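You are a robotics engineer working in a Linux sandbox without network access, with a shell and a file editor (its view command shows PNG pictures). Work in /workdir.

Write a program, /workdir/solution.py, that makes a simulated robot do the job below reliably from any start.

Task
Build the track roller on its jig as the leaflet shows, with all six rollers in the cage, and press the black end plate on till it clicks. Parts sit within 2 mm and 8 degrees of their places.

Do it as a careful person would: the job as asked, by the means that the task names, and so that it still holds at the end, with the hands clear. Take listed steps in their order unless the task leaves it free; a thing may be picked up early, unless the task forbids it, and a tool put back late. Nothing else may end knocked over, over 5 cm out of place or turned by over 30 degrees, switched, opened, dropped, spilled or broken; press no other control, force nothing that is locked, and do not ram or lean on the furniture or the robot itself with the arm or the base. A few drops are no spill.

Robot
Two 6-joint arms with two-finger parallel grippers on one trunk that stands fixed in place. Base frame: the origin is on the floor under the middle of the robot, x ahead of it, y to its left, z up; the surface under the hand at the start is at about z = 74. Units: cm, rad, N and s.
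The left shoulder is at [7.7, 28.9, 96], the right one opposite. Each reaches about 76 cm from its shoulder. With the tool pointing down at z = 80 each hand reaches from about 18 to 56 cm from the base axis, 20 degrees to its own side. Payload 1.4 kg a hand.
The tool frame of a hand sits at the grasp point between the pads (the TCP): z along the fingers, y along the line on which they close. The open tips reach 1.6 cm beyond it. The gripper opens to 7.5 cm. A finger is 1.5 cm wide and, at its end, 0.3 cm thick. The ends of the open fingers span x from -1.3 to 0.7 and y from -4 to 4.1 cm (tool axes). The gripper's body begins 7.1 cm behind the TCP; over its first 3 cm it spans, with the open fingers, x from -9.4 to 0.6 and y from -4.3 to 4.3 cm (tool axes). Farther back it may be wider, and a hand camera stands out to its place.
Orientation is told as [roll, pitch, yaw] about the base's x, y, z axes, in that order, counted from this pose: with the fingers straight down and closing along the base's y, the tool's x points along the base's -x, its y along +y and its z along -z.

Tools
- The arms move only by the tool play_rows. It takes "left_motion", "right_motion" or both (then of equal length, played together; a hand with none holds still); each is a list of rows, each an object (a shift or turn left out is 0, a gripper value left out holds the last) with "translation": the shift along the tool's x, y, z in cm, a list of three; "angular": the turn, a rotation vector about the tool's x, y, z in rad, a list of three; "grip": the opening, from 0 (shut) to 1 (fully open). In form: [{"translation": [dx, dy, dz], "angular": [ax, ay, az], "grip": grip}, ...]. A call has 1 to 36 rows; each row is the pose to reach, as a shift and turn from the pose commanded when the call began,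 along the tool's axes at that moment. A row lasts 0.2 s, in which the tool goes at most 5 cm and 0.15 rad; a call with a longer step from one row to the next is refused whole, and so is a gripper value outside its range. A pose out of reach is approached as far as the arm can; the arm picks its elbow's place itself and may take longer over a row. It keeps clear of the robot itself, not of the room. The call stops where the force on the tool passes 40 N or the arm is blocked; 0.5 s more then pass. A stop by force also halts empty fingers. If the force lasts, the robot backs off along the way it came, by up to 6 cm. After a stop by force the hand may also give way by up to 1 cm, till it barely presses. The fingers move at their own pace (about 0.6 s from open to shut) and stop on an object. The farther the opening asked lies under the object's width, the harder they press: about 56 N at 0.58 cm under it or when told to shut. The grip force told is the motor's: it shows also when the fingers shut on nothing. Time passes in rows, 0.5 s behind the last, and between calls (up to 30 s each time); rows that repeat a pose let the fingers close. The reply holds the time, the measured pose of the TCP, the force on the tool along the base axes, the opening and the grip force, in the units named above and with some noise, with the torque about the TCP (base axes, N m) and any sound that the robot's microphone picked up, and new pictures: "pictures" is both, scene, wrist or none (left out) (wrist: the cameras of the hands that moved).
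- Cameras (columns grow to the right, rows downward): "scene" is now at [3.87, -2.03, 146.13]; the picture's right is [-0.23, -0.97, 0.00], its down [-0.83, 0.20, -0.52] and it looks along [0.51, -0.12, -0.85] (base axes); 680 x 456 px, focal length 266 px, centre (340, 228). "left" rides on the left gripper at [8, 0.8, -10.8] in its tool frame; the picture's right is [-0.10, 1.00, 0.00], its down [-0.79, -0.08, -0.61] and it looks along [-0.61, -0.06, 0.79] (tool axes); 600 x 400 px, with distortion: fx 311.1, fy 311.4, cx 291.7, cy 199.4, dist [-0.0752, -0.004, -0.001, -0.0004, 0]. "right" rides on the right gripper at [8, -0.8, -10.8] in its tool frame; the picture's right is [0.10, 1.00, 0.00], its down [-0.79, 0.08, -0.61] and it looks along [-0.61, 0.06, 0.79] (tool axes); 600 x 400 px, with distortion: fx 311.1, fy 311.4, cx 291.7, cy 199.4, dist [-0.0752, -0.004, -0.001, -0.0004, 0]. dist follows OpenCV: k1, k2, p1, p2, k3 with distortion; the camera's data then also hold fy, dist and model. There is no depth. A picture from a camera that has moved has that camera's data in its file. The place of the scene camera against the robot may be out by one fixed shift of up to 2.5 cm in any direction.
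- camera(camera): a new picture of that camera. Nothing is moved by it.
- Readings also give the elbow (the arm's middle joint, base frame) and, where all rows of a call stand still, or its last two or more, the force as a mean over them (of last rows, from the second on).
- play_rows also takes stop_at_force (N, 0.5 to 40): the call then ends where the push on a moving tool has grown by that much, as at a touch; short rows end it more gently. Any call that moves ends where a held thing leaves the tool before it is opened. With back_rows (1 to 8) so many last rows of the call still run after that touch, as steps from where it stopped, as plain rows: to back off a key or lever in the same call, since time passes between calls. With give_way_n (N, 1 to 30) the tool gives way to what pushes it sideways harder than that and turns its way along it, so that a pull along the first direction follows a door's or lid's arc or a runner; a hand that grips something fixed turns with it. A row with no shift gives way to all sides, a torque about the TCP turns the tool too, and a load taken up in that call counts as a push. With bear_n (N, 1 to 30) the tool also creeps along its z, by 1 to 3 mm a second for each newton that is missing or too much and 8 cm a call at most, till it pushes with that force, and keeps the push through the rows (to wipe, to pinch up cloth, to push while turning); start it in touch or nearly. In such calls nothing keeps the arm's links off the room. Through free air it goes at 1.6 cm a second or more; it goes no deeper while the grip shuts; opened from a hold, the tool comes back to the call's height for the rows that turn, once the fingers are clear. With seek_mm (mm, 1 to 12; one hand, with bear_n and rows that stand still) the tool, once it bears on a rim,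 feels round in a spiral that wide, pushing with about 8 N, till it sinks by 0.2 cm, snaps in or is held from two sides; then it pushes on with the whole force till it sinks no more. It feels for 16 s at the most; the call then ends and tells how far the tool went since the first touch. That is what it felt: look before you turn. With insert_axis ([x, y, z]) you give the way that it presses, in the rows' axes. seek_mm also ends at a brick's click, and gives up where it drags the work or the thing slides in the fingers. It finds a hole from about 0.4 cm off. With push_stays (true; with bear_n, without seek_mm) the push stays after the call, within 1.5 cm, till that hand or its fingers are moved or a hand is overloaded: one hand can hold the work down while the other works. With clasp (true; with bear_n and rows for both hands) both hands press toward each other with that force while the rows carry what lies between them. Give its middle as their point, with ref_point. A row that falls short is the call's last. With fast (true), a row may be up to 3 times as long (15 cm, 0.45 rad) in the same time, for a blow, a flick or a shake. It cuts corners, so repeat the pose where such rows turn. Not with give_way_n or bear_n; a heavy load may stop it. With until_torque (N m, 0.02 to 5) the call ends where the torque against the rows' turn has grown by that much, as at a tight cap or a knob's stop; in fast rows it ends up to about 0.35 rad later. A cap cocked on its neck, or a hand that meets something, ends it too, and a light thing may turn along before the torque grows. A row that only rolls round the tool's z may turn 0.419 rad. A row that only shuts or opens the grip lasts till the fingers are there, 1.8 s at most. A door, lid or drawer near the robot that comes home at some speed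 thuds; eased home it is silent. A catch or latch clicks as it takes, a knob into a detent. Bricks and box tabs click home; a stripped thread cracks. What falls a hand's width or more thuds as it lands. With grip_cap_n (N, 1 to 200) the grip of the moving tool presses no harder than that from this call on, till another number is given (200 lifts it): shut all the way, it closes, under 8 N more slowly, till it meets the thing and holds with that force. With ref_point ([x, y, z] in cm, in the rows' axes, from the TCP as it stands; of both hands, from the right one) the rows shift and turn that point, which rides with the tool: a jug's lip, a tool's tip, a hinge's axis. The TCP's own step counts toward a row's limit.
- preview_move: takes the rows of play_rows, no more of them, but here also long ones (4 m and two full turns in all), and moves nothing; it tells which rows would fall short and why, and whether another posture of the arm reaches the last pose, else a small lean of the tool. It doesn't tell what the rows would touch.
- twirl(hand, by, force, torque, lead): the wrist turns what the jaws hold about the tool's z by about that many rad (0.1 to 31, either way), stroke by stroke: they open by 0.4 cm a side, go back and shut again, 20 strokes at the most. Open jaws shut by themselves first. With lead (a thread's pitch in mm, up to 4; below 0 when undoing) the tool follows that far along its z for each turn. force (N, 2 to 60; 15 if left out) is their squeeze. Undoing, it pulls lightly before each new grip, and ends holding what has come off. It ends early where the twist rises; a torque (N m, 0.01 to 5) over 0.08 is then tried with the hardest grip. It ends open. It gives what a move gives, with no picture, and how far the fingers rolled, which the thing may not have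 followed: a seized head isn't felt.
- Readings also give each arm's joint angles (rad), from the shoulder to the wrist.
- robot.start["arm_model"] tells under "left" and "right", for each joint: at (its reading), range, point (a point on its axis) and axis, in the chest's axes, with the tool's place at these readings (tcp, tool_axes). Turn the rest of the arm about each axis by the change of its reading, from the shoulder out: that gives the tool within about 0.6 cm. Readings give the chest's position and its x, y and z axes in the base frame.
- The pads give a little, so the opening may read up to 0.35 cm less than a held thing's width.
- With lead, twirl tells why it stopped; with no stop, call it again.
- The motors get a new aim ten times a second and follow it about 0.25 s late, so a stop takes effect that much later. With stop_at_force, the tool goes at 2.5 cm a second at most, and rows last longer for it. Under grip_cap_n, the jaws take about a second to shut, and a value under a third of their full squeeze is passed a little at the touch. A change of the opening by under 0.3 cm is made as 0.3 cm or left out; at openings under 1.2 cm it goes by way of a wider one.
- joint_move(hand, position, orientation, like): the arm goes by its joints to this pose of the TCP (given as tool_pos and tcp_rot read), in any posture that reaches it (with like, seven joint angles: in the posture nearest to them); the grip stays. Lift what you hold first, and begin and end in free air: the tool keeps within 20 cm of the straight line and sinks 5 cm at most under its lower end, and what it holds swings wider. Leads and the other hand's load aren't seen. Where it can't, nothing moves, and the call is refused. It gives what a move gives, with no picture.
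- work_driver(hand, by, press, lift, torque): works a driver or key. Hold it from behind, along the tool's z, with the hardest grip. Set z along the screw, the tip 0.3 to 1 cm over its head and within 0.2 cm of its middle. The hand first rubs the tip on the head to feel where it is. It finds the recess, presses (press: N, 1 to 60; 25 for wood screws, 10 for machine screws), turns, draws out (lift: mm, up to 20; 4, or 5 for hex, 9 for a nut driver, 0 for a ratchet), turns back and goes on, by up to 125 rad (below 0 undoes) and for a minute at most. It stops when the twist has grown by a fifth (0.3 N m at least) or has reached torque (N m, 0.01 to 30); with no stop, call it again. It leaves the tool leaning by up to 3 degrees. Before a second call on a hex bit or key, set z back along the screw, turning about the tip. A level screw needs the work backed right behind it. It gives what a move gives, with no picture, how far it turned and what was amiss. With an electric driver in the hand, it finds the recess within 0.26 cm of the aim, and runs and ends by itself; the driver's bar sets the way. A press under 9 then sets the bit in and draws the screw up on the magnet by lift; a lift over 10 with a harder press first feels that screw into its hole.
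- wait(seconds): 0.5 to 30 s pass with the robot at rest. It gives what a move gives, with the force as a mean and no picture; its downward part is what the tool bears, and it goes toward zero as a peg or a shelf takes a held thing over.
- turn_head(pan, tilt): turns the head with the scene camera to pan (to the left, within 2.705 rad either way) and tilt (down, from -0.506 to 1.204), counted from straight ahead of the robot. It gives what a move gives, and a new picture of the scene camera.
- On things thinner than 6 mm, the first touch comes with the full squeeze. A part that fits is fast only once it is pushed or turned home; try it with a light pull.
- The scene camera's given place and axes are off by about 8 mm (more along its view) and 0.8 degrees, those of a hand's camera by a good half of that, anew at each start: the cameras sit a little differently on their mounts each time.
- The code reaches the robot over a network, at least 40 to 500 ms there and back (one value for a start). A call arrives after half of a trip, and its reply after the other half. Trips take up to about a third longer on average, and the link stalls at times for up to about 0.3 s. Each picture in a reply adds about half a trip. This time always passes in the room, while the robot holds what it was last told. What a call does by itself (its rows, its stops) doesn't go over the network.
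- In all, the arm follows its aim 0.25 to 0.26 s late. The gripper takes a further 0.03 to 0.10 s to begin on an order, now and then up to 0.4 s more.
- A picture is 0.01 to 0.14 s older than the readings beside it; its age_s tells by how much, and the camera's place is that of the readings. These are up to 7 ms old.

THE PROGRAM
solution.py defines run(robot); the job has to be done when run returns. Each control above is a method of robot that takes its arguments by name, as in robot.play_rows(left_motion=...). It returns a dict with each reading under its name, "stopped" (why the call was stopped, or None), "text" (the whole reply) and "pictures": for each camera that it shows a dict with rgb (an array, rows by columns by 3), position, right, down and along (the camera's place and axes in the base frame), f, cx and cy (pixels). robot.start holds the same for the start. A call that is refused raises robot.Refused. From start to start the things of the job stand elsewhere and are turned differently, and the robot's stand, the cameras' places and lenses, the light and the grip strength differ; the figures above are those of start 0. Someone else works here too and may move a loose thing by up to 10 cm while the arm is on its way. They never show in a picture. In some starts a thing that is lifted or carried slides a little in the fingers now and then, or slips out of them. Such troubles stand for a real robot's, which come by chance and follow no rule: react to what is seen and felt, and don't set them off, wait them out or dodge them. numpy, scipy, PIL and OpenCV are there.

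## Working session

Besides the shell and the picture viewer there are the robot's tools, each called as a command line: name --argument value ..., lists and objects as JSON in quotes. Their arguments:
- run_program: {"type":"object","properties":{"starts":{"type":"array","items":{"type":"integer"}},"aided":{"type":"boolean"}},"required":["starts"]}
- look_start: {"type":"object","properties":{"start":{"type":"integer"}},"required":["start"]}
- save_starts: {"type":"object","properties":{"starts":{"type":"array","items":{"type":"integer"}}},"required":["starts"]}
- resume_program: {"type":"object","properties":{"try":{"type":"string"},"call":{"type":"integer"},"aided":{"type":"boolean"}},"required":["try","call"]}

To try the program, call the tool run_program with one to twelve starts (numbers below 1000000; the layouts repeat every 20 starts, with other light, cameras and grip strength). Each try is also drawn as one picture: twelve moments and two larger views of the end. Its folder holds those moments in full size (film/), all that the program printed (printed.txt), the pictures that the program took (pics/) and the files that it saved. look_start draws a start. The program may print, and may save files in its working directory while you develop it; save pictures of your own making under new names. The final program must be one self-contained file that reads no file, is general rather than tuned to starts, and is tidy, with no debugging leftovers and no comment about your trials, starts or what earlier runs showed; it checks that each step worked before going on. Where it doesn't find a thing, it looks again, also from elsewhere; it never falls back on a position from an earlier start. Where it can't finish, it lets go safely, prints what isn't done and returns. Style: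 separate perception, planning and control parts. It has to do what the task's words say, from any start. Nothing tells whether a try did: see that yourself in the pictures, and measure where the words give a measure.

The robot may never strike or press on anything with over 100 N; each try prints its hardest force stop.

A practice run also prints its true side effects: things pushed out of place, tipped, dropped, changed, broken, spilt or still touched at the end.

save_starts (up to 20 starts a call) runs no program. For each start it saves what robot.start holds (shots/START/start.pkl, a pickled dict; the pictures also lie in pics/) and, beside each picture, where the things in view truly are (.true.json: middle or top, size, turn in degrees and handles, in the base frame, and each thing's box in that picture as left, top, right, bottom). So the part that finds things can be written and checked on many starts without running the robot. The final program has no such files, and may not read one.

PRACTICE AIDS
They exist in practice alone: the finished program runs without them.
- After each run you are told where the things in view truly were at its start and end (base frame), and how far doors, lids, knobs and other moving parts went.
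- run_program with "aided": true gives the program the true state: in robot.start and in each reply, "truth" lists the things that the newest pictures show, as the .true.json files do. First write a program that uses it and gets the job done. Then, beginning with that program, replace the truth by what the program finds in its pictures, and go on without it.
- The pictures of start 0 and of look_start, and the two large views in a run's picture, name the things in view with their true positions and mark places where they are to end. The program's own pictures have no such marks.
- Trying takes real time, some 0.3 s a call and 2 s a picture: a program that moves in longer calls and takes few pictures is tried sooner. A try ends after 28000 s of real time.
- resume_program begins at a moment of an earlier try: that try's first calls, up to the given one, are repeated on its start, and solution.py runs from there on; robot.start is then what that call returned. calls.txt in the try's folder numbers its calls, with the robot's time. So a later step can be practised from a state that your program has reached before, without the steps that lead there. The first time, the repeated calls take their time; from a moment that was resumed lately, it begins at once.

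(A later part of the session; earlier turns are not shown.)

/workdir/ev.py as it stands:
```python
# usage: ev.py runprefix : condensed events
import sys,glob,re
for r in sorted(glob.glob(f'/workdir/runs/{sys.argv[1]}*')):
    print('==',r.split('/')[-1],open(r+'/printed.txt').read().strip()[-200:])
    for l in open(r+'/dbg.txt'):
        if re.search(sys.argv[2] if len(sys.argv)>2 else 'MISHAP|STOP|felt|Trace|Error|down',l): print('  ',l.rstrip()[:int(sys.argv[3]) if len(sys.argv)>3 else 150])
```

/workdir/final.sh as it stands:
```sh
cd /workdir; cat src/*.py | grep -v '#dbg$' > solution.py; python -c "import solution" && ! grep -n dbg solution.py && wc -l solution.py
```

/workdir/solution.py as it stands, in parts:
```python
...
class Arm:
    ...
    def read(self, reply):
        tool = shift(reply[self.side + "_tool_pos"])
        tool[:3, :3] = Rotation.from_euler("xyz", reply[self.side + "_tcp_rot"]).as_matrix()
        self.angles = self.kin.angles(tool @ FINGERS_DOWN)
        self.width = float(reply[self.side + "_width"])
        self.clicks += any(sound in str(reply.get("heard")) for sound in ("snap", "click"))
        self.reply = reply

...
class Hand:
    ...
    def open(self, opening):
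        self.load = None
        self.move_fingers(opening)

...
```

run_program --starts '[2103,2123,2106,2126,2112,2132,2113,2133,2100,2114,2117,2137]' --aided true

```text
start 2103: the program ran to its end; ended at 1442 s after 542 calls; force stops 0; side effects: none; picture: runs/050_start2103/film.png
truly, at the start (base frame, cm): flanged inner race middle [33.6, 6.6, 75.8], turned -96.0 degrees; brass cage middle [18.5, 1.7, 74.9], turned 23.0 degrees; steel tyre middle [38.4, 19.1, 75.2], turned 153.0 degrees; bearing roller middle [44.1, 11.5, 75.0], turned -61.0 degrees; bearing roller middle [28.4, -12.7, 74.6], turned 80.0 degrees; bearing roller middle [26.7, 1.7, 75.0], turned 40.0 degrees; bearing roller middle [29.3, 18.7, 75.0], turned -102.0 degrees; bearing roller middle [25.8, -16.9, 75.0], turned -141.0 degrees; bearing roller middle [37.5, 12.3, 75.0], turned -9.0 degrees; black end plate middle [23.1, 10.8, 74.4], turned 65.0 degrees; blue hose plug middle [32.9, 31.4, 74.7], turned -180.0 degrees; green hose plug middle [23.9, 33.9, 74.7], turned -180.0 degrees; roller block middle [36.7, -12.9, 74.6], turned -79.0 degrees; yellow hose plug middle [37.4, 44.9, 74.7], turned -180.0 degrees; red hose plug middle [28.4, 46.9, 74.7], turned -180.0 degrees; green steel type middle [34.9, -30.3, 77.0], turned -90.0 degrees
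truly, at the end (base frame, cm): flanged inner race middle [33.8, -1.5, 77.8], turned -68.0 degrees; steel tyre middle [33.8, -1.6, 77.7], turned 152.0 degrees; black end plate middle [33.8, -1.5, 79.3], turned 164.0 degrees; red hose plug middle [28.4, 46.9, 74.7], turned -180.0 degrees; green hose plug middle [23.9, 33.9, 74.7], turned -180.0 degrees; red steel type middle [34.9, -34.7, 77.0], turned 0.0 degrees; blue steel type middle [34.9, -61.3, 77.0], turned 0.0 degrees; yellow hose plug middle [37.4, 44.9, 74.7], turned -180.0 degrees; green steel type middle [34.9, -30.3, 77.0], turned -90.0 degrees; orange steel type middle [34.9, -65.7, 77.0], turned -90.0 degrees; blue hose plug middle [32.9, 31.4, 74.7], turned -180.0 degrees; white steel type middle [39.7, -34.7, 77.0], turned -180.0 degrees; yellow steel type middle [39.7, -61.3, 77.0], turned -90.0 degrees; type block middle [37.3, -32.5, 75.1], turned -90.0 degrees; type block middle [37.3, -63.5, 75.1], turned -90.0 degrees; brass wedge middle [45.8, -53.0, 77.2], turned -90.0 degrees
The track roller is built.

start 2123: the program ran to its end; ended at 1398 s after 523 calls; force stops 0; side effects: none; picture: runs/050_start2123/film.png
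truly, at the start (base frame, cm): flanged inner race middle [33.6, 6.6, 75.8], turned -96.0 degrees; brass cage middle [18.5, 1.7, 74.9], turned 23.0 degrees; steel tyre middle [38.4, 19.1, 75.2], turned 153.0 degrees; bearing roller middle [44.1, 11.5, 75.0], turned -61.0 degrees; bearing roller middle [28.4, -12.7, 74.6], turned 80.0 degrees; bearing roller middle [26.7, 1.7, 75.0], turned 40.0 degrees; bearing roller middle [29.3, 18.7, 75.0], turned -102.0 degrees; bearing roller middle [25.8, -16.9, 75.0], turned -141.0 degrees; bearing roller middle [37.5, 12.3, 75.0], turned -9.0 degrees; black end plate middle [23.1, 10.8, 74.4], turned 65.0 degrees; roller block middle [36.7, -12.9, 74.6], turned -79.0 degrees; blue hose plug middle [32.9, 31.4, 74.7], turned -180.0 degrees; green steel type middle [34.9, -30.3, 77.0], turned -90.0 degrees; green hose plug middle [23.9, 33.9, 74.7], turned -180.0 degrees; purple steel type middle [39.7, -30.3, 77.0], turned -90.0 degrees; red steel type middle [34.9, -34.7, 77.0], turned 0.0 degrees
truly, at the end (base frame, cm): flanged inner race middle [33.8, -1.5, 77.8], turned -66.0 degrees; steel tyre middle [33.9, -1.5, 77.7], turned 152.0 degrees; black end plate middle [33.8, -1.5, 79.3], turned 164.0 degrees; red hose plug middle [28.4, 46.9, 74.7], turned -180.0 degrees; green hose plug middle [23.9, 33.9, 74.7], turned -180.0 degrees; blue steel type middle [34.9, -61.3, 77.0], turned 0.0 degrees; red steel type middle [34.9, -34.7, 77.0], turned 0.0 degrees; yellow hose plug middle [37.4, 44.9, 74.7], turned -180.0 degrees; orange steel type middle [34.9, -65.7, 77.0], turned -90.0 degrees; green steel type middle [34.9, -30.3, 77.0], turned -90.0 degrees; blue hose plug middle [32.9, 31.4, 74.7], turned -180.0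 degrees; yellow steel type middle [39.7, -61.3, 77.0], turned -90.0 degrees; white steel type middle [39.7, -34.7, 77.0], turned -180.0 degrees; type block middle [37.3, -63.5, 75.1], turned -90.0 degrees; type block middle [37.3, -32.5, 75.1], turned -90.0 degrees; brass wedge middle [45.8, -53.0, 77.2], turned -90.0 degrees
The track roller is built.

start 2106: the program ran to its end; ended at 1273 s after 498 calls; force stops 0; side effects: none; picture: runs/050_start2106/film.png
truly, at the start (base frame, cm): flanged inner race middle [34.2, 4.6, 75.8], turned -137.0 degrees; brass cage middle [19.9, 2.6, 74.9], turned 46.0 degrees; steel tyre middle [41.7, -15.4, 75.2], turned -160.0 degrees; bearing roller middle [40.6, -25.0, 75.0], turned -15.0 degrees; bearing roller middle [41.4, 2.9, 75.0], turned -12.0 degrees; bearing roller middle [48.6, 1.1, 75.0], turned -42.0 degrees; bearing roller middle [21.7, -21.5, 75.0], turned 40.0 degrees; bearing roller middle [41.5, -34.2, 75.0], turned -81.0 degrees; black end plate middle [47.3, -23.7, 74.4], turned 98.0 degrees; green steel type middle [34.9, -40.3, 77.0], turned -90.0 degrees; roller block middle [32.3, -25.0, 74.6], turned -90.0 degrees; purple steel type middle [39.7, -40.3, 77.0], turned -90.0 degrees; red steel type middle [34.9, -44.7, 77.0], turned 0.0 degrees; type block middle [37.3, -42.5, 75.1], turned -90.0 degrees; white steel type middle [39.7, -44.7, 77.0], turned -180.0 degrees; blue hose plug middle [32.9, 21.4, 74.7], turned -180.0 degrees
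truly, at the end (base frame, cm): steel tyre middle [33.8, -11.6, 77.7], turned -133.0 degrees; bearing roller middle [33.7, -13.2, 77.8], turned 112.0 degrees; bearing roller middle [32.3, -10.7, 77.8], turned 150.0 degrees; black end plate middle [33.8, -11.5, 79.3], turned 118.0 degrees; red steel type middle [34.9, -44.7, 77.0], turned 0.0 degrees; green steel type middle [34.9, -40.3, 77.0], turned -90.0 degrees; red hose plug middle [28.4, 36.9, 74.7], turned -180.0 degrees; white steel type middle [39.7, -44.7, 77.0], turned -180.0 degrees; type block middle [37.3, -42.5, 75.1], turned -90.0 degrees; purple steel type middle [39.7, -40.3, 77.0], turned -90.0 degrees; yellow hose plug middle [37.4, 34.9, 74.7], turned -180.0 degrees; green hose plug middle [23.9, 23.9, 74.7], turned -180.0 degrees; roller block middle [32.3, -25.0, 74.6], turned -90.0 degrees; blue steel type middle [34.9, -71.3, 77.0], turned 0.0 degrees; brass wedge middle [45.8, -63.0, 77.2], turned -90.0 degrees; yellow steel type middle [39.7, -71.3, 77.0], turned -90.0 degrees
The track roller is built.

start 2126: the program ran to its end; ended at 1170 s after 422 calls; force stops 0; side effects: none; picture: runs/050_start2126/film.png
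truly, at the start (base frame, cm): flanged inner race middle [34.2, 4.6, 75.8], turned -137.0 degrees; brass cage middle [19.9, 2.6, 74.9], turned 46.0 degrees; steel tyre middle [41.7, -15.4, 75.2], turned -160.0 degrees; bearing roller middle [40.6, -25.0, 75.0], turned -15.0 degrees; bearing roller middle [23.6, -37.0, 75.0], turned -79.0 degrees; bearing roller middle [41.4, 2.9, 75.0], turned -12.0 degrees; bearing roller middle [48.6, 1.1, 75.0], turned -42.0 degrees; bearing roller middle [21.7, -21.5, 75.0], turned 40.0 degrees; bearing roller middle [41.5, -34.2, 75.0], turned -81.0 degrees; black end plate middle [47.3, -23.7, 74.4], turned 98.0 degrees; red hose plug middle [28.4, 36.9, 74.7], turned -180.0 degrees; roller block middle [32.3, -25.0, 74.6], turned -90.0 degrees; yellow hose plug middle [37.4, 34.9, 74.7], turned -180.0 degrees; green steel type middle [34.9, -40.3, 77.0], turned -90.0 degrees; purple steel type middle [39.7, -40.3, 77.0], turned -90.0 degrees; green hose plug middle [23.9, 23.9, 74.7], turned -180.0 degrees
truly, at the end (base frame, cm): flanged inner race middle [33.8, -11.5, 77.8], turned -157.0 degrees; brass cage middle [33.8, -11.5, 77.4], turned 30.0 degrees; steel tyre middle [33.8, -11.4, 77.7], turned -179.0 degrees; bearing roller middle [33.8, -9.8, 77.8], turned 75.0 degrees; bearing roller middle [33.8, -13.2, 77.8], turned 121.0 degrees; bearing roller middle [35.3, -12.3, 77.8], turned 166.0 degrees; bearing roller middle [32.4, -12.3, 77.8], turned 78.0 degrees; bearing roller middle [32.3, -10.7, 77.8], turned 151.0 degrees; bearing roller middle [35.3, -10.7, 77.8], turned -132.0 degrees; black end plate middle [33.8, -11.5, 79.3], turned 148.0 degrees; red steel type middle [34.9, -44.7, 77.0], turned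 0.0 degrees; green steel type middle [34.9, -40.3, 77.0], turned -90.0 degrees; red hose plug middle [28.4, 36.9, 74.7], turned -180.0 degrees; white steel type middle [39.7, -44.7, 77.0], turned -180.0 degrees; type block middle [37.3, -42.5, 75.1], turned -90.0 degrees; purple steel type middle [39.7, -40.3, 77.0], turned -90.0 degrees
The track roller is built.

start 2112: the program ran to its end; ended at 1490 s after 551 calls; force stops 0; side effects: none; picture: runs/050_start2112/film.png
truly, at the start (base frame, cm): flanged inner race middle [23.1, 27.4, 75.8], turned 24.0 degrees; brass cage middle [33.5, 21.0, 74.9], turned 107.0 degrees; steel tyre middle [33.4, 32.8, 75.2], turned 135.0 degrees; bearing roller middle [23.1, 18.5, 75.0], turned -96.0 degrees; bearing roller middle [38.7, 19.8, 75.0], turned 130.0 degrees; bearing roller middle [42.8, 9.7, 75.0], turned 101.0 degrees; bearing roller middle [41.2, 1.6, 75.0], turned 1.0 degrees; bearing roller middle [35.6, 11.8, 75.8], turned 55.0 degrees; bearing roller middle [46.3, -0.3, 75.0], turned -100.0 degrees; black end plate middle [18.7, -2.0, 74.4], turned -68.0 degrees; roller block middle [32.3, -5.0, 74.6], turned -90.0 degrees; blue hose plug middle [32.9, 41.4, 74.7], turned -180.0 degrees; green hose plug middle [23.9, 43.9, 74.7], turned -180.0 degrees; green steel type middle [34.9, -20.3, 77.0], turned -90.0 degrees; purple steel type middle [39.7, -20.3, 77.0], turned -90.0 degrees; red steel type middle [34.9, -24.7, 77.0], turned 0.0 degrees
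truly, at the end (base frame, cm): flanged inner race middle [33.8, 8.5, 77.8], turned -96.0 degrees; steel tyre middle [33.8, 8.5, 77.7], turned 164.0 degrees; black end plate middle [33.8, 8.5, 79.3], turned 4.0 degrees; green hose plug middle [23.9, 43.9, 74.7], turned -180.0 degrees; blue steel type middle [34.9, -51.3, 77.0], turned 0.0 degrees; red hose plug middle [28.4, 56.9, 74.7], turned -180.0 degrees; orange steel type middle [34.9, -55.7, 77.0], turned -90.0 degrees; blue hose plug middle [32.9, 41.4, 74.7], turned -180.0 degrees; yellow steel type middle [39.7, -51.3, 77.0], turned -90.0 degrees; type block middle [37.3, -53.5, 75.1], turned -90.0 degrees; yellow hose plug middle [37.4, 54.9, 74.7], turned -180.0 degrees; brass wedge middle [45.8, -43.0, 77.2], turned -90.0 degrees; red steel type middle [34.9, -24.7, 77.0], turned 0.0 degrees; wedge block middle [45.8, -43.0, 75.2], turned -90.0 degrees; white steel type middle [39.7, -24.7, 77.0], turned -180.0 degrees; green steel type middle [34.9, -20.3, 77.0], turned -90.0 degrees
The track roller is built.

start 2132: the program ran to its end; ended at 1143 s after 456 calls; force stops 0; side effects: none; picture: runs/050_start2132/film.png
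truly, at the start (base frame, cm): flanged inner race middle [23.1, 27.4, 75.8], turned 24.0 degrees; brass cage middle [33.5, 21.0, 74.9], turned 107.0 degrees; steel tyre middle [33.4, 32.8, 75.2], turned 135.0 degrees; bearing roller middle [23.1, 18.5, 75.0], turned -96.0 degrees; bearing roller middle [38.7, 19.8, 75.0], turned 130.0 degrees; bearing roller middle [42.8, 9.7, 75.0], turned 101.0 degrees; bearing roller middle [41.2, 1.6, 75.0], turned 1.0 degrees; bearing roller middle [35.6, 11.8, 75.8], turned 55.0 degrees; bearing roller middle [46.3, -0.3, 75.0], turned -100.0 degrees; black end plate middle [18.7, -2.0, 74.4], turned -68.0 degrees; red steel type middle [34.9, -24.7, 77.0], turned 0.0 degrees; blue steel type middle [34.9, -51.3, 77.0], turned 0.0 degrees; white steel type middle [39.7, -24.7, 77.0], turned -180.0 degrees; brass wedge middle [45.8, -43.0, 77.2], turned -90.0 degrees; yellow steel type middle [39.7, -51.3, 77.0], turned -90.0 degrees; green steel type middle [34.9, -20.3, 77.0], turned -90.0 degrees
truly, at the end (base frame, cm): flanged inner race middle [33.8, 8.5, 77.8], turned -96.0 degrees; steel tyre middle [33.9, 8.5, 77.7], turned 146.0 degrees; black end plate middle [33.8, 8.5, 79.3], turned 172.0 degrees; green hose plug middle [23.9, 43.9, 74.7], turned -180.0 degrees; blue steel type middle [34.9, -51.3, 77.0], turned 0.0 degrees; red hose plug middle [28.4, 56.9, 74.7], turned -180.0 degrees; orange steel type middle [34.9, -55.7, 77.0], turned -90.0 degrees; blue hose plug middle [32.9, 41.4, 74.7], turned -180.0 degrees; yellow steel type middle [39.7, -51.3, 77.0], turned -90.0 degrees; type block middle [37.3, -53.5, 75.1], turned -90.0 degrees; yellow hose plug middle [37.4, 54.9, 74.7], turned -180.0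 degrees; brass wedge middle [45.8, -43.0, 77.2], turned -90.0 degrees; red steel type middle [34.9, -24.7, 77.0], turned 0.0 degrees; wedge block middle [45.8, -43.0, 75.2], turned -90.0 degrees; white steel type middle [39.7, -24.7, 77.0], turned -180.0 degrees; green steel type middle [34.9, -20.3, 77.0], turned -90.0 degrees
The track roller is built.

start 2113: the program ran to its end; ended at 1389 s after 529 calls; force stops 0; side effects: none; picture: runs/050_start2113/film.png
truly, at the start (base frame, cm): flanged inner race middle [20.7, -12.2, 75.8], turned 69.0 degrees; brass cage middle [43.7, 21.0, 74.9], turned 18.0 degrees; steel tyre middle [41.3, 30.7, 75.2], turned 60.0 degrees; bearing roller middle [47.4, 12.3, 75.0], turned 94.0 degrees; bearing roller middle [48.9, -12.8, 75.0], turned 150.0 degrees; bearing roller middle [26.2, 4.8, 75.0], turned -75.0 degrees; bearing roller middle [33.8, 21.9, 75.0], turned -161.0 degrees; bearing roller middle [29.2, 16.5, 75.0], turned 178.0 degrees; bearing roller middle [40.1, 8.4, 74.6], turned 89.0 degrees; black end plate middle [45.0, -5.4, 74.4], turned -149.0 degrees; roller block middle [32.3, -5.0, 74.6], turned -90.0 degrees; blue hose plug middle [32.9, 41.4, 74.7], turned -180.0 degrees; green steel type middle [34.9, -20.3, 77.0], turned -90.0 degrees; green hose plug middle [23.9, 43.9, 74.7], turned -180.0 degrees; purple steel type middle [39.7, -20.3, 77.0], turned -90.0 degrees; red steel type middle [34.9, -24.7, 77.0], turned 0.0 degrees
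truly, at the end (base frame, cm): flanged inner race middle [33.8, 8.5, 77.8], turned -170.0 degrees; steel tyre middle [33.8, 8.5, 77.7], turned 40.0 degrees; black end plate middle [33.8, 8.5, 79.3], turned -139.0 degrees; green hose plug middle [23.9, 43.9, 74.7], turned -180.0 degrees; blue steel type middle [34.9, -51.3, 77.0], turned 0.0 degrees; red hose plug middle [28.4, 56.9, 74.7], turned -180.0 degrees; blue hose plug middle [32.9, 41.4, 74.7], turned -180.0 degrees; orange steel type middle [34.9, -55.7, 77.0], turned -90.0 degrees; yellow steel type middle [39.7, -51.3, 77.0], turned -90.0 degrees; type block middle [37.3, -53.5, 75.1], turned -90.0 degrees; yellow hose plug middle [37.4, 54.9, 74.7], turned -180.0 degrees; brass wedge middle [45.8, -43.0, 77.2], turned -90.0 degrees; red steel type middle [34.9, -24.7, 77.0], turned 0.0 degrees; wedge block middle [45.8, -43.0, 75.2], turned -90.0 degrees; white steel type middle [39.7, -24.7, 77.0], turned -180.0 degrees; green steel type middle [34.9, -20.3, 77.0], turned -90.0 degrees
The track roller is built.

start 2133: the program ran to its end; ended at 1207 s after 469 calls; force stops 0; side effects: none; picture: runs/050_start2133/film.png
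truly, at the start (base frame, cm): flanged inner race middle [20.7, -12.2, 75.8], turned 69.0 degrees; brass cage middle [43.7, 21.0, 74.9], turned 18.0 degrees; steel tyre middle [41.3, 30.7, 75.2], turned 60.0 degrees; bearing roller middle [47.4, 12.3, 75.0], turned 94.0 degrees; bearing roller middle [48.9, -12.8, 75.0], turned 150.0 degrees; bearing roller middle [26.2, 4.8, 75.0], turned -75.0 degrees; bearing roller middle [33.8, 21.9, 75.0], turned -161.0 degrees; bearing roller middle [29.2, 16.5, 75.0], turned 178.0 degrees; bearing roller middle [40.1, 8.4, 74.6], turned 89.0 degrees; black end plate middle [45.0, -5.4, 74.4], turned -149.0 degrees; roller block middle [32.3, -5.0, 74.6], turned -90.0 degrees; green steel type middle [34.9, -20.3, 77.0], turned -90.0 degrees; purple steel type middle [39.7, -20.3, 77.0], turned -90.0 degrees; red steel type middle [34.9, -24.7, 77.0], turned 0.0 degrees; type block middle [37.3, -22.5, 75.1], turned -90.0 degrees; white steel type middle [39.7, -24.7, 77.0], turned -180.0 degrees
truly, at the end (base frame, cm): flanged inner race middle [33.8, 8.5, 77.8], turned -161.0 degrees; brass cage middle [33.8, 8.6, 77.4], turned -30.0 degrees; steel tyre middle [33.9, 8.5, 77.7], turned 41.0 degrees; bearing roller middle [35.3, 7.8, 77.8], turned 175.0 degrees; bearing roller middle [32.4, 9.4, 77.8], turned -173.0 degrees; bearing roller middle [35.3, 9.4, 77.8], turned 45.0 degrees; bearing roller middle [33.8, 10.2, 77.8], turned -32.0 degrees; bearing roller middle [33.8, 6.9, 77.8], turned 168.0 degrees; bearing roller middle [32.4, 7.7, 77.8], turned 53.0 degrees; black end plate middle [33.8, 8.5, 79.3], turned -149.0 degrees; green hose plug middle [23.9, 43.9, 74.7], turned -180.0 degrees; blue steel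 type middle [34.9, -51.3, 77.0], turned 0.0 degrees; red hose plug middle [28.4, 56.9, 74.7], turned -180.0 degrees; orange steel type middle [34.9, -55.7, 77.0], turned -90.0 degrees; blue hose plug middle [32.9, 41.4, 74.7], turned -180.0 degrees; yellow steel type middle [39.7, -51.3, 77.0], turned -90.0 degrees
The track roller is built.

start 2100: the program ran to its end; ended at 1262 s after 485 calls; force stops 0; side effects: none; picture: runs/050_start2100/film.png
truly, at the start (base frame, cm): flanged inner race middle [52.4, 16.6, 75.8], turned -125.0 degrees; brass cage middle [50.9, -0.3, 74.9], turned -179.0 degrees; steel tyre middle [56.7, -10.3, 75.2], turned 2.0 degrees; bearing roller middle [33.3, -2.2, 75.0], turned -107.0 degrees; bearing roller middle [56.3, 5.4, 75.0], turned 36.0 degrees; bearing roller middle [41.4, 8.9, 75.0], turned -5.0 degrees; bearing roller middle [26.9, -22.4, 75.0], turned -19.0 degrees; bearing roller middle [35.5, -10.6, 75.0], turned -127.0 degrees; black end plate middle [54.2, -20.5, 74.4], turned 48.0 degrees; red hose plug middle [38.4, 41.9, 74.7], turned -180.0 degrees; roller block middle [42.3, -20.0, 74.6], turned -90.0 degrees; green hose plug middle [33.9, 28.9, 74.7], turned -180.0 degrees; yellow hose plug middle [47.4, 39.9, 74.7], turned -180.0 degrees; blue hose plug middle [42.9, 26.4, 74.7], turned -180.0 degrees; green steel type middle [44.9, -35.3, 77.0], turned -90.0 degrees; purple steel type middle [49.7, -35.3, 77.0], turned -90.0 degrees
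truly, at the end (base frame, cm): flanged inner race middle [43.8, -6.5, 77.8], turned -156.0 degrees; brass cage middle [43.8, -6.5, 77.4], turned 149.0 degrees; steel tyre middle [43.8, -6.5, 77.7], turned 22.0 degrees; bearing roller middle [43.9, -4.8, 77.8], turned -148.0 degrees; bearing roller middle [45.3, -5.7, 77.8], turned 15.0 degrees; bearing roller middle [42.4, -7.3, 77.8], turned 178.0 degrees; bearing roller middle [43.8, -8.2, 77.8], turned -158.0 degrees; bearing roller middle [45.3, -7.3, 77.8], turned 72.0 degrees; black end plate middle [43.8, -6.5, 79.3], turned 67.0 degrees; red hose plug middle [38.4, 41.9, 74.7], turned -180.0 degrees; red steel type middle [44.9, -39.7, 77.0], turned 0.0 degrees; green hose plug middle [33.9, 28.9, 74.7], turned -180.0 degrees; green steel type middle [44.9, -35.3, 77.0], turned -90.0 degrees; type block middle [47.3, -37.5, 75.1], turned -90.0 degrees; white steel type middle [49.7, -39.7, 77.0], turned -180.0 degrees; blue steel type middle [44.9, -66.3, 77.0], turned 0.0 degrees
The track roller is built.

start 2114: the program ran to its end; ended at 1373 s after 528 calls; force stops 0; side effects: none; picture: runs/050_start2114/film.png
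truly, at the start (base frame, cm): flanged inner race middle [37.8, 1.2, 75.8], turned 70.0 degrees; brass cage middle [48.9, 23.3, 74.9], turned -5.0 degrees; steel tyre middle [62.4, 4.3, 75.2], turned -165.0 degrees; bearing roller middle [32.3, -5.1, 75.0], turned 101.0 degrees; bearing roller middle [36.7, -12.1, 75.0], turned 63.0 degrees; bearing roller middle [46.2, -19.0, 75.0], turned 104.0 degrees; bearing roller middle [48.9, -3.7, 74.6], turned 179.0 degrees; bearing roller middle [55.8, 6.9, 75.0], turned -15.0 degrees; bearing roller middle [54.0, 15.8, 75.0], turned 26.0 degrees; black end plate middle [63.3, -7.1, 74.4], turned -46.0 degrees; roller block middle [47.3, -10.0, 74.6], turned -90.0 degrees; green hose plug middle [38.9, 38.9, 74.7], turned -180.0 degrees; green steel type middle [49.9, -25.3, 77.0], turned -90.0 degrees; blue hose plug middle [47.9, 36.4, 74.7], turned -180.0 degrees; red steel type middle [49.9, -29.7, 77.0], turned 0.0 degrees; purple steel type middle [54.7, -25.3, 77.0], turned -90.0 degrees
truly, at the end (base frame, cm): flanged inner race middle [48.8, 3.5, 77.8], turned 80.0 degrees; steel tyre middle [48.8, 3.5, 77.7], turned -175.0 degrees; black end plate middle [48.8, 3.5, 79.3], turned -36.0 degrees; green hose plug middle [38.9, 38.9, 74.7], turned -180.0 degrees; red hose plug middle [43.4, 51.9, 74.7], turned -180.0 degrees; blue hose plug middle [47.9, 36.4, 74.7], turned -180.0 degrees; blue steel type middle [49.9, -56.3, 77.0], turned 0.0 degrees; orange steel type middle [49.9, -60.7, 77.0], turned -90.0 degrees; yellow hose plug middle [52.4, 49.9, 74.7], turned -180.0 degrees; red steel type middle [49.9, -29.7, 77.0], turned 0.0 degrees; type block middle [52.3, -58.5, 75.1], turned -90.0 degrees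; yellow steel type middle [54.7, -56.3, 77.0], turned -90.0 degrees
The track roller is built.

start 2117: the program ran to its end; ended at 1275 s after 455 calls; force stops 0; side effects: none; picture: runs/050_start2117/film.png
truly, at the start (base frame, cm): flanged inner race middle [45.9, 18.7, 75.8], turned -10.0 degrees; brass cage middle [40.5, -13.8, 74.9], turned -120.0 degrees; steel tyre middle [57.4, 10.8, 75.2], turned -57.0 degrees; bearing roller middle [33.2, -9.8, 75.0], turned 89.0 degrees; bearing roller middle [45.7, -20.5, 75.0], turned -162.0 degrees; bearing roller middle [53.6, -13.4, 75.0], turned -125.0 degrees; bearing roller middle [37.0, 11.1, 75.0], turned 168.0 degrees; bearing roller middle [33.9, 3.9, 75.0], turned 67.0 degrees; bearing roller middle [33.7, -0.9, 75.0], turned -76.0 degrees; black end plate middle [28.7, 7.0, 74.4], turned -75.0 degrees; blue hose plug middle [18.8, 27.8, 74.7], turned -135.0 degrees; leaflet middle [61.1, 30.6, 87.3], turned -41.0 degrees; roller block middle [51.1, -5.4, 74.6], turned -45.0 degrees; green steel type middle [63.8, -14.4, 77.0], turned -45.0 degrees
truly, at the end (base frame, cm): flanged inner race middle [42.7, 5.2, 77.8], turned -61.0 degrees; steel tyre middle [42.6, 5.2, 77.7], turned -78.0 degrees; black end plate middle [42.7, 5.2, 79.3], turned -84.0 degrees; hose chart middle [27.0, 65.9, 87.3], turned -45.0 degrees; blue hose plug middle [18.8, 27.8, 74.7], turned -135.0 degrees
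The track roller is built.

start 2137: the program ran to its end; ended at 1140 s after 457 calls; force stops 0; side effects: none; picture: runs/050_start2137/film.png
truly, at the start (base frame, cm): flanged inner race middle [45.9, 18.7, 75.8], turned -10.0 degrees; brass cage middle [40.5, -13.8, 74.9], turned -120.0 degrees; steel tyre middle [57.4, 10.8, 75.2], turned -57.0 degrees; bearing roller middle [33.2, -9.8, 75.0], turned 89.0 degrees; bearing roller middle [45.7, -20.5, 75.0], turned -162.0 degrees; bearing roller middle [53.6, -13.4, 75.0], turned -125.0 degrees; bearing roller middle [37.0, 11.1, 75.0], turned 168.0 degrees; bearing roller middle [33.9, 3.9, 75.0], turned 67.0 degrees; bearing roller middle [33.7, -0.9, 75.0], turned -76.0 degrees; black end plate middle [28.7, 7.0, 74.4], turned -75.0 degrees; blue hose plug middle [18.8, 27.8, 74.7], turned -135.0 degrees; roller block middle [51.1, -5.4, 74.6], turned -45.0 degrees; leaflet middle [61.1, 30.6, 87.3], turned -41.0 degrees; green steel type middle [63.8, -14.4, 77.0], turned -45.0 degrees
truly, at the end (base frame, cm): flanged inner race middle [42.6, 5.2, 77.8], turned -60.0 degrees; steel tyre middle [42.6, 5.2, 77.7], turned -68.0 degrees; black end plate middle [42.6, 5.2, 79.3], turned -84.0 degrees; hose chart middle [27.0, 65.9, 87.3], turned -45.0 degrees; blue hose plug middle [18.8, 27.8, 74.7], turned -135.0 degrees
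The track roller is built.
```

```bash
cd /workdir && python ev.py 050 'MISHAP|STOPPED|RESCUE|SHOVE|TURN|CENTRE' 150; python tol.py 050 2>&1 | tail -20
```

```text
== 050_start2100 The track roller is built.
== 050_start2103 The track roller is built.
== 050_start2106 The track roller is built.
   150 STOPPED stopped in row 4 (right hand): the held thing left the tool; the commanded pose is now the measured one
   150 MISHAP the tyre left the fingers
   386 STOPPED stopped in row 5 (right hand): the held thing left the tool; the commanded pose is now the measured one
   386 MISHAP the roller left the fingers
== 050_start2112 The track roller is built.
   140 STOPPED stopped in row 6 (left hand): the held thing left the tool; the commanded pose is now the measured one
   140 MISHAP the cage left the fingers
   467 TURN -3.00 1.60 [-0.3 0.0 0.0]
   501 STOPPED stopped in row 26 (left hand): the held thing left the tool; the commanded pose is now the measured one
   501 MISHAP the end plate left the fingers
== 050_start2113 The track roller is built.
   464 CENTRE 5.87 3.70 -0.85
== 050_start2114 The track roller is built.
== 050_start2117 The track roller is built.
== 050_start2123 The track roller is built.
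== 050_start2126 The track roller is built.
== 050_start2132 The track roller is built.
== 050_start2133 The track roller is built.
   413 MISHAP the end plate is no longer there
== 050_start2137 The track roller is built.
050_start2100 455 486 cage turn 0.0 cage off 0.00 tyre off 0.10 roller vs jig 0.09 vs cage turn 0.09 vs cage 0.09 tilt 0
050_start2103 504 543 cage turn -1.0 cage off 0.00 tyre off 0.00 roller vs jig 0.14 vs cage turn 0.14 vs cage 0.14 tilt 0
050_start2106 449 499 cage turn 0.0 cage off 0.00 tyre off 0.10 roller vs jig 0.11 vs cage turn 0.11 vs cage 0.11 tilt 0
050_start2112 516 552 cage turn 1.0 cage off 0.10 tyre off 0.00 roller vs jig 0.17 vs cage turn 0.15 vs cage 0.18 tilt 0
050_start2113 527 530 cage turn 1.0 cage off 0.10 tyre off 0.00 roller vs jig 0.11 vs cage turn 0.14 vs cage 0.09 tilt 0
050_start2114 502 529 cage turn 1.0 cage off 0.10 tyre off 0.10 roller vs jig 0.17 vs cage turn 0.15 vs cage 0.16 tilt 0
050_start2117 453 456 cage turn -0.0 cage off 0.10 tyre off 0.10 roller vs jig 0.20 vs cage turn 0.20 vs cage 0.12 tilt 0
050_start2123 521 524 cage turn -1.0 cage off 0.00 tyre off 0.10 roller vs jig 0.14 vs cage turn 0.14 vs cage 0.14 tilt 0
050_start2126 420 423 cage turn 0.0 cage off 0.00 tyre off 0.10 roller vs jig 0.07 vs cage turn 0.07 vs cage 0.07 tilt 0
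050_start2132 391 457 cage turn 1.0 cage off 0.00 tyre off 0.14 roller vs jig 0.12 vs cage turn 0.11 vs cage 0.11 tilt 0
050_start2133 467 470 cage turn 0.0 cage off 0.10 tyre off 0.10 roller vs jig 0.14 vs cage turn 0.14 vs cage 0.08 tilt 0
050_start2137 455 458 cage turn -0.0 cage off 0.00 tyre off 0.00 roller vs jig 0.10 vs cage turn 0.10 vs cage 0.10 tilt 0
```

```bash
cd /workdir && python wrapfmt.py; sh final.sh && cp solution.py bak/final_d.py; awk 'length>100' solution.py | head; grep -n -i -E "truth|open\(|pickle|import |print\(|start [0-9]|run [0-9]|trial" solution.py | grep -v -E "hand\.open|def open" ; python -m pyflakes solution.py 2>&1 | head; sed -n 1,215p solution.py
```

```text
2978 solution.py
6:from copy import copy
7:from dataclasses import dataclass
8:from functools import cached_property, partial
9:from itertools import product
11:import cv2
12:import numpy as np
13:from scipy import ndimage
14:from scipy.optimize import least_squares
15:from scipy.spatial.transform import Rotation
1641:                trials = self.scores(moved, turned, edges)
1642:                hopeful = trials > scores
1643:                trials[hopeful] -= self.penalties(moved[hopeful], turned[hopeful], play)
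1644:                better = trials > scores
1646:                scores[better] = trials[better]
2968:        print(f"Nothing is done: {trouble}.")
2972:        print("The track roller is built.")
2974:        print(f"Not done: {trouble}; {job.undone()}.")
2978:        print(f"The hands are not clear: {trouble}.")
python3.13: No module named pyflakes
"""Builds the track roller on its jig: race, cage, tyre, six rollers, end plate.

Lengths are in cm and angles in rad. Poses are 4 x 4 matrices. The room's frame is
the base frame, tied to the jig, so that both arms and all cameras agree on it.
"""
from copy import copy
from dataclasses import dataclass
from functools import cached_property, partial
from itertools import product

import cv2
import numpy as np
from scipy import ndimage
from scipy.optimize import least_squares
from scipy.spatial.transform import Rotation

# ======================================================================================
# Geometry
# ======================================================================================

X, Y, Z = np.eye(3)
TABLE = 74.0
FINGERS_DOWN = np.diag([-1.0, 1.0, -1.0, 1.0])


def shift(offset):
    """The pose(s) that shift by offset."""
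    offset = np.asarray(offset, float)
    pose = np.zeros(offset.shape[:-1] + (4, 4)) + np.eye(4)
    pose[..., :3, 3] = offset
    return pose


def turn(axis, angle):
    """The pose(s) that turn about coordinate axis 0, 1 or 2."""
    angle = np.asarray(angle, float)
    pose = np.zeros(angle.shape + (4, 4)) + np.eye(4)
    i, j = (axis + 1) % 3, (axis + 2) % 3
    pose[..., i, i] = pose[..., j, j] = np.cos(angle)
    pose[..., j, i] = np.sin(angle)
    pose[..., i, j] = -np.sin(angle)
    return pose


def nudge(step):
    """The pose made of a shift, step[:3], and a rotation vector, step[3:]."""
    pose = shift(step[:3])
    pose[:3, :3] = cv2.Rodrigues(np.array(step[3:], float))[0]
    return pose


def swivel(point, rotation):
    """The pose that turns about a point."""
    return shift(point) @ rotation @ shift(-point)


def step_between(start, end):
    """The step for which start @ nudge(step) is end."""
    change = invert(start) @ end
    return np.r_[change[:3, 3], Rotation.from_matrix(change[:3, :3]).as_rotvec()]


def invert(pose):
    return np.linalg.inv(pose)


def carry(pose, points):
    """Points, given in the frame of pose, in the frame that pose is given in."""
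    return np.asarray(points, float) @ pose[:3, :3].T + pose[:3, 3]


def carried(poses, points):
    """For each of many poses, the points that ride with it."""
    return points @ poses[:, :3, :3].swapaxes(1, 2) + place_of(poses)[:, None]


def place_of(pose):
    return pose[..., :3, 3]


def heading_of(pose):
    return float(np.arctan2(pose[1, 0], pose[0, 0]))


def lean_of(pose):
    """The angle between the z axis of pose and the vertical."""
    return float(np.arccos(np.clip(pose[2, 2], -1, 1)))


def upright(point, yaw=0.0):
    return shift(point) @ turn(2, yaw)


def hand_pose(point, yaw, tilt):
    """The tool at point, fingers down, then tilted away from its camera and turned."""
    return shift(point) @ turn(2, yaw) @ turn(1, -np.asarray(tilt)) @ FINGERS_DOWN


def spoke(angle):
    """Level unit vector(s) at the given angle(s)."""
    angle = np.asarray(angle, float)
    return np.stack([np.cos(angle), np.sin(angle), np.zeros_like(angle)], -1)


def unit(vectors):
    return vectors / (np.linalg.norm(vectors, axis=-1, keepdims=True) + 1e-12)


def wrap(angle, period=2 * np.pi):
    return (angle + period / 2) % period - period / 2


def grid_of(*choices):
    """All combinations of the choices, as one flat array for each."""
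    return [values.ravel() for values in np.meshgrid(*choices)]


def apart(a, b):
    """The level distance between points."""
    return np.linalg.norm(np.asarray(a)[..., :2] - np.asarray(b)[..., :2], axis=-1)


def beyond_box(points, half):
    """How far points lie outside a level rectangle about the origin; below zero inside."""
    over = np.abs(np.asarray(points)[..., :2]) - half
    return np.linalg.norm(np.maximum(over, 0), axis=-1) + np.minimum(over.max(-1), 0)


class Kinematics:
    """One arm's chain. Its six angles count from the arm standing straight up."""

    AXES = (2, 1, 1, 1, 0, 2)
    REPORTED = [0, 1, 3, 4, 5, 6]
    LEAST_BEND = 0.47

    def __init__(self, start, side):
        model = start["arm_model"][side]
        chest = np.array(start["chest position"], float)
        points = np.array(model["point"])[self.REPORTED] + chest
        axes = unit(np.array(model["axis"])[self.REPORTED])
        tool = shift(chest + model["tcp"])
        tool[:3, :3] = Rotation.from_matrix(np.array(model["tool_axes"]).T).as_matrix()
        wrist = points[4] + axes[4] * ((points[5] - points[4]) @ axes[4])
        self.base = np.r_[points[0, :2], points[1, 2]]
        self.shoulder = float(apart(points[1], points[0]))
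        self.upper = np.linalg.norm(points[2] - points[1])
        self.fore = np.linalg.norm(points[3] - points[2])
        self.link = np.linalg.norm(wrist - points[3])
        self.wrist = carry(invert(tool), wrist)
        angles = self.angles(tool)
        frames = self.frames(angles)
        sense = np.array([np.sign(frames[j][:3, a] @ axes[j]) for j, a in enumerate(self.AXES)])
        room = (np.array(model["range"]) - np.array(model["at"])[:, None])[self.REPORTED]
        self.limits = np.sort(angles[:, None] + sense[:, None] * room, axis=1)
        self.limits[2, 0] = max(self.limits[2, 0], self.LEAST_BEND)

    def frames(self, angles):
        """The poses of the six joints and of the tool."""
        angles = np.asarray(angles, float)
        offsets = (self.base, self.shoulder * X, self.upper * Z, self.fore * Z,
                   self.link * Z, 0 * Z)
        pose, frames = np.eye(4), []
        for joint, (offset, axis) in enumerate(zip(offsets, self.AXES)):
            pose = pose @ shift(offset) @ turn(axis, angles[..., joint])
            frames.append(pose)
        return frames + [pose @ shift(-self.wrist)]

    def tool(self, angles):
        return self.frames(angles)[-1]

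    def angles(self, tool):
        """The joint angles for the tool's pose(s); out of reach, the elbow is straight."""
        wrist = place_of(tool) + tool[..., :3, :3] @ self.wrist - self.base
        swing = np.arctan2(wrist[..., 1], wrist[..., 0])
        local = turn(2, -swing) @ tool
        pitch = np.arctan2(local[..., 0, 2], local[..., 2, 2]) % (2 * np.pi)
        out = np.hypot(wrist[..., 0], wrist[..., 1]) - self.shoulder - self.link * np.sin(pitch)
        up = wrist[..., 2] - self.link * np.cos(pitch)
        cosine = (out**2 + up**2 - self.upper**2 - self.fore**2) / (2 * self.upper * self.fore)
        bend = np.arccos(np.clip(cosine, -1, 1))
        lift = np.arctan2(out, up) - np.arctan2(self.fore * np.sin(bend),
                                                self.upper + self.fore * np.cos(bend))
        sway = -np.arcsin(np.clip(local[..., 1, 2], -1, 1))
        roll = np.arctan2(local[..., 1, 0], local[..., 1, 1])
        return np.stack([swing, lift, bend, pitch - lift - bend, sway, roll], -1)

    def slack(self, angles):
        """How far the angles keep from the nearest joint limit; below zero beyond it."""
        return np.minimum(angles - self.limits[:, 0], self.limits[:, 1] - angles).min(-1)

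    def confine(self, angles, slack):
        """The nearest angles with that much slack. An arm that is too straight draws in."""
        lacking = np.maximum(self.limits[2, 0] + slack - angles[..., 2:3], 0)
        share = self.fore / (self.upper + self.fore)
        drawn_in = angles + lacking * [0, -share, 1, share - 1, 0, 0]
        return np.clip(drawn_in, *(self.limits + [slack, -slack]).T)

    def weight_torques(self, angles):
        """Roughly what gravity asks of each joint, in N m."""
        frames = self.frames(angles)
        at = [place_of(frame) for frame in frames]
        hand = place_of(frames[6] @ shift([-3.5, 0, -9]))
        masses = ((1, 1.4, (at[1] + at[2]) / 2), (2, 0.9, 0.4 * at[2] + 0.6 * at[3]),
                  (3, 0.4, at[4]), (4, 0.4, at[5]), (5, 0.7, hand))
        torques = np.zeros(np.shape(angles))
        for joint, axis in enumerate(self.AXES):
            for last, mass, centre in masses:
                if last >= joint:
                    moment = np.cross(centre - at[joint], -0.0981 * mass * Z)
                    torques[..., joint] += (moment * frames[joint][..., :3, axis]).sum(-1)
        return torques


# ======================================================================================
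# Perception: pictures
```

```bash
cd /workdir && sed -i 's/\btrials\b/rescored/g' src/e3_astray.py && python wrapfmt.py; sh final.sh && cp solution.py bak/final_d.py; awk 'length>100' solution.py | head; python - <<'E'
import ast,re,collections
s=open('/workdir/solution.py').read(); t=ast.parse(s)
words=collections.Counter(re.findall(r'[A-Za-z_]\w*',s))
for n in ast.walk(t):
    if isinstance(n,(ast.FunctionDef,ast.ClassDef)) and words[n.name]<2 and not n.name.startswith('__'): print('unused',n.name)
    if isinstance(n,ast.Name) and isinstance(n.ctx,ast.Store) and words[n.id]<2: print('unused var',n.id,n.lineno)
    if isinstance(n,ast.Attribute) and isinstance(n.ctx,ast.Store) and words[n.attr]<2: print('unused attr',n.attr,n.lineno)
for f in ast.walk(t):
    if isinstance(f,ast.FunctionDef):
        loads={n.id for n in ast.walk(f) if isinstance(n,ast.Name) and isinstance(n.ctx,ast.Load)}
        for n in ast.walk(f):
            if isinstance(n,ast.Name) and isinstance(n.ctx,ast.Store) and n.id not in loads and n.id!='_': print('unused local',f.name,n.id,n.lineno)
        for a in f.args.args:
            if a.arg not in loads and a.arg not in('self','cls'): print('unused arg',f.name,a.arg)
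print([l for l in s.splitlines() if l.lstrip().startswith('#') and '====' not in l])
E
```

```text
2978 solution.py
unused arg fingers_outline _eye
unused arg prong_tips_outline _eye
['# Geometry', '# Perception: pictures', '# Perception: fitting outlines', "# An outline has a row for each point of an edge, in the thing's own frame: the point,", '# the way along the edge, a way across it, the channel that shows it, and whether that', '# channel rises (1) or falls (-1) across it, or may do either (0).', '# Perception: the jig', '# Perception: the robot itself', '# Perception: the parts', "# A part's frame lies in the middle of its underside, with z along its axis. The cage's", '# x points at a pocket.', '# Perception: the bench', '# Perception: close looks', '# Perception: parts that have fallen askew', '    # How many poses go on, the blur in pixels, and the length of their steps.', '# Planning', '# Control: moving the arms', '# Control: looking for things', '# Control: handling parts', '# The job']
```

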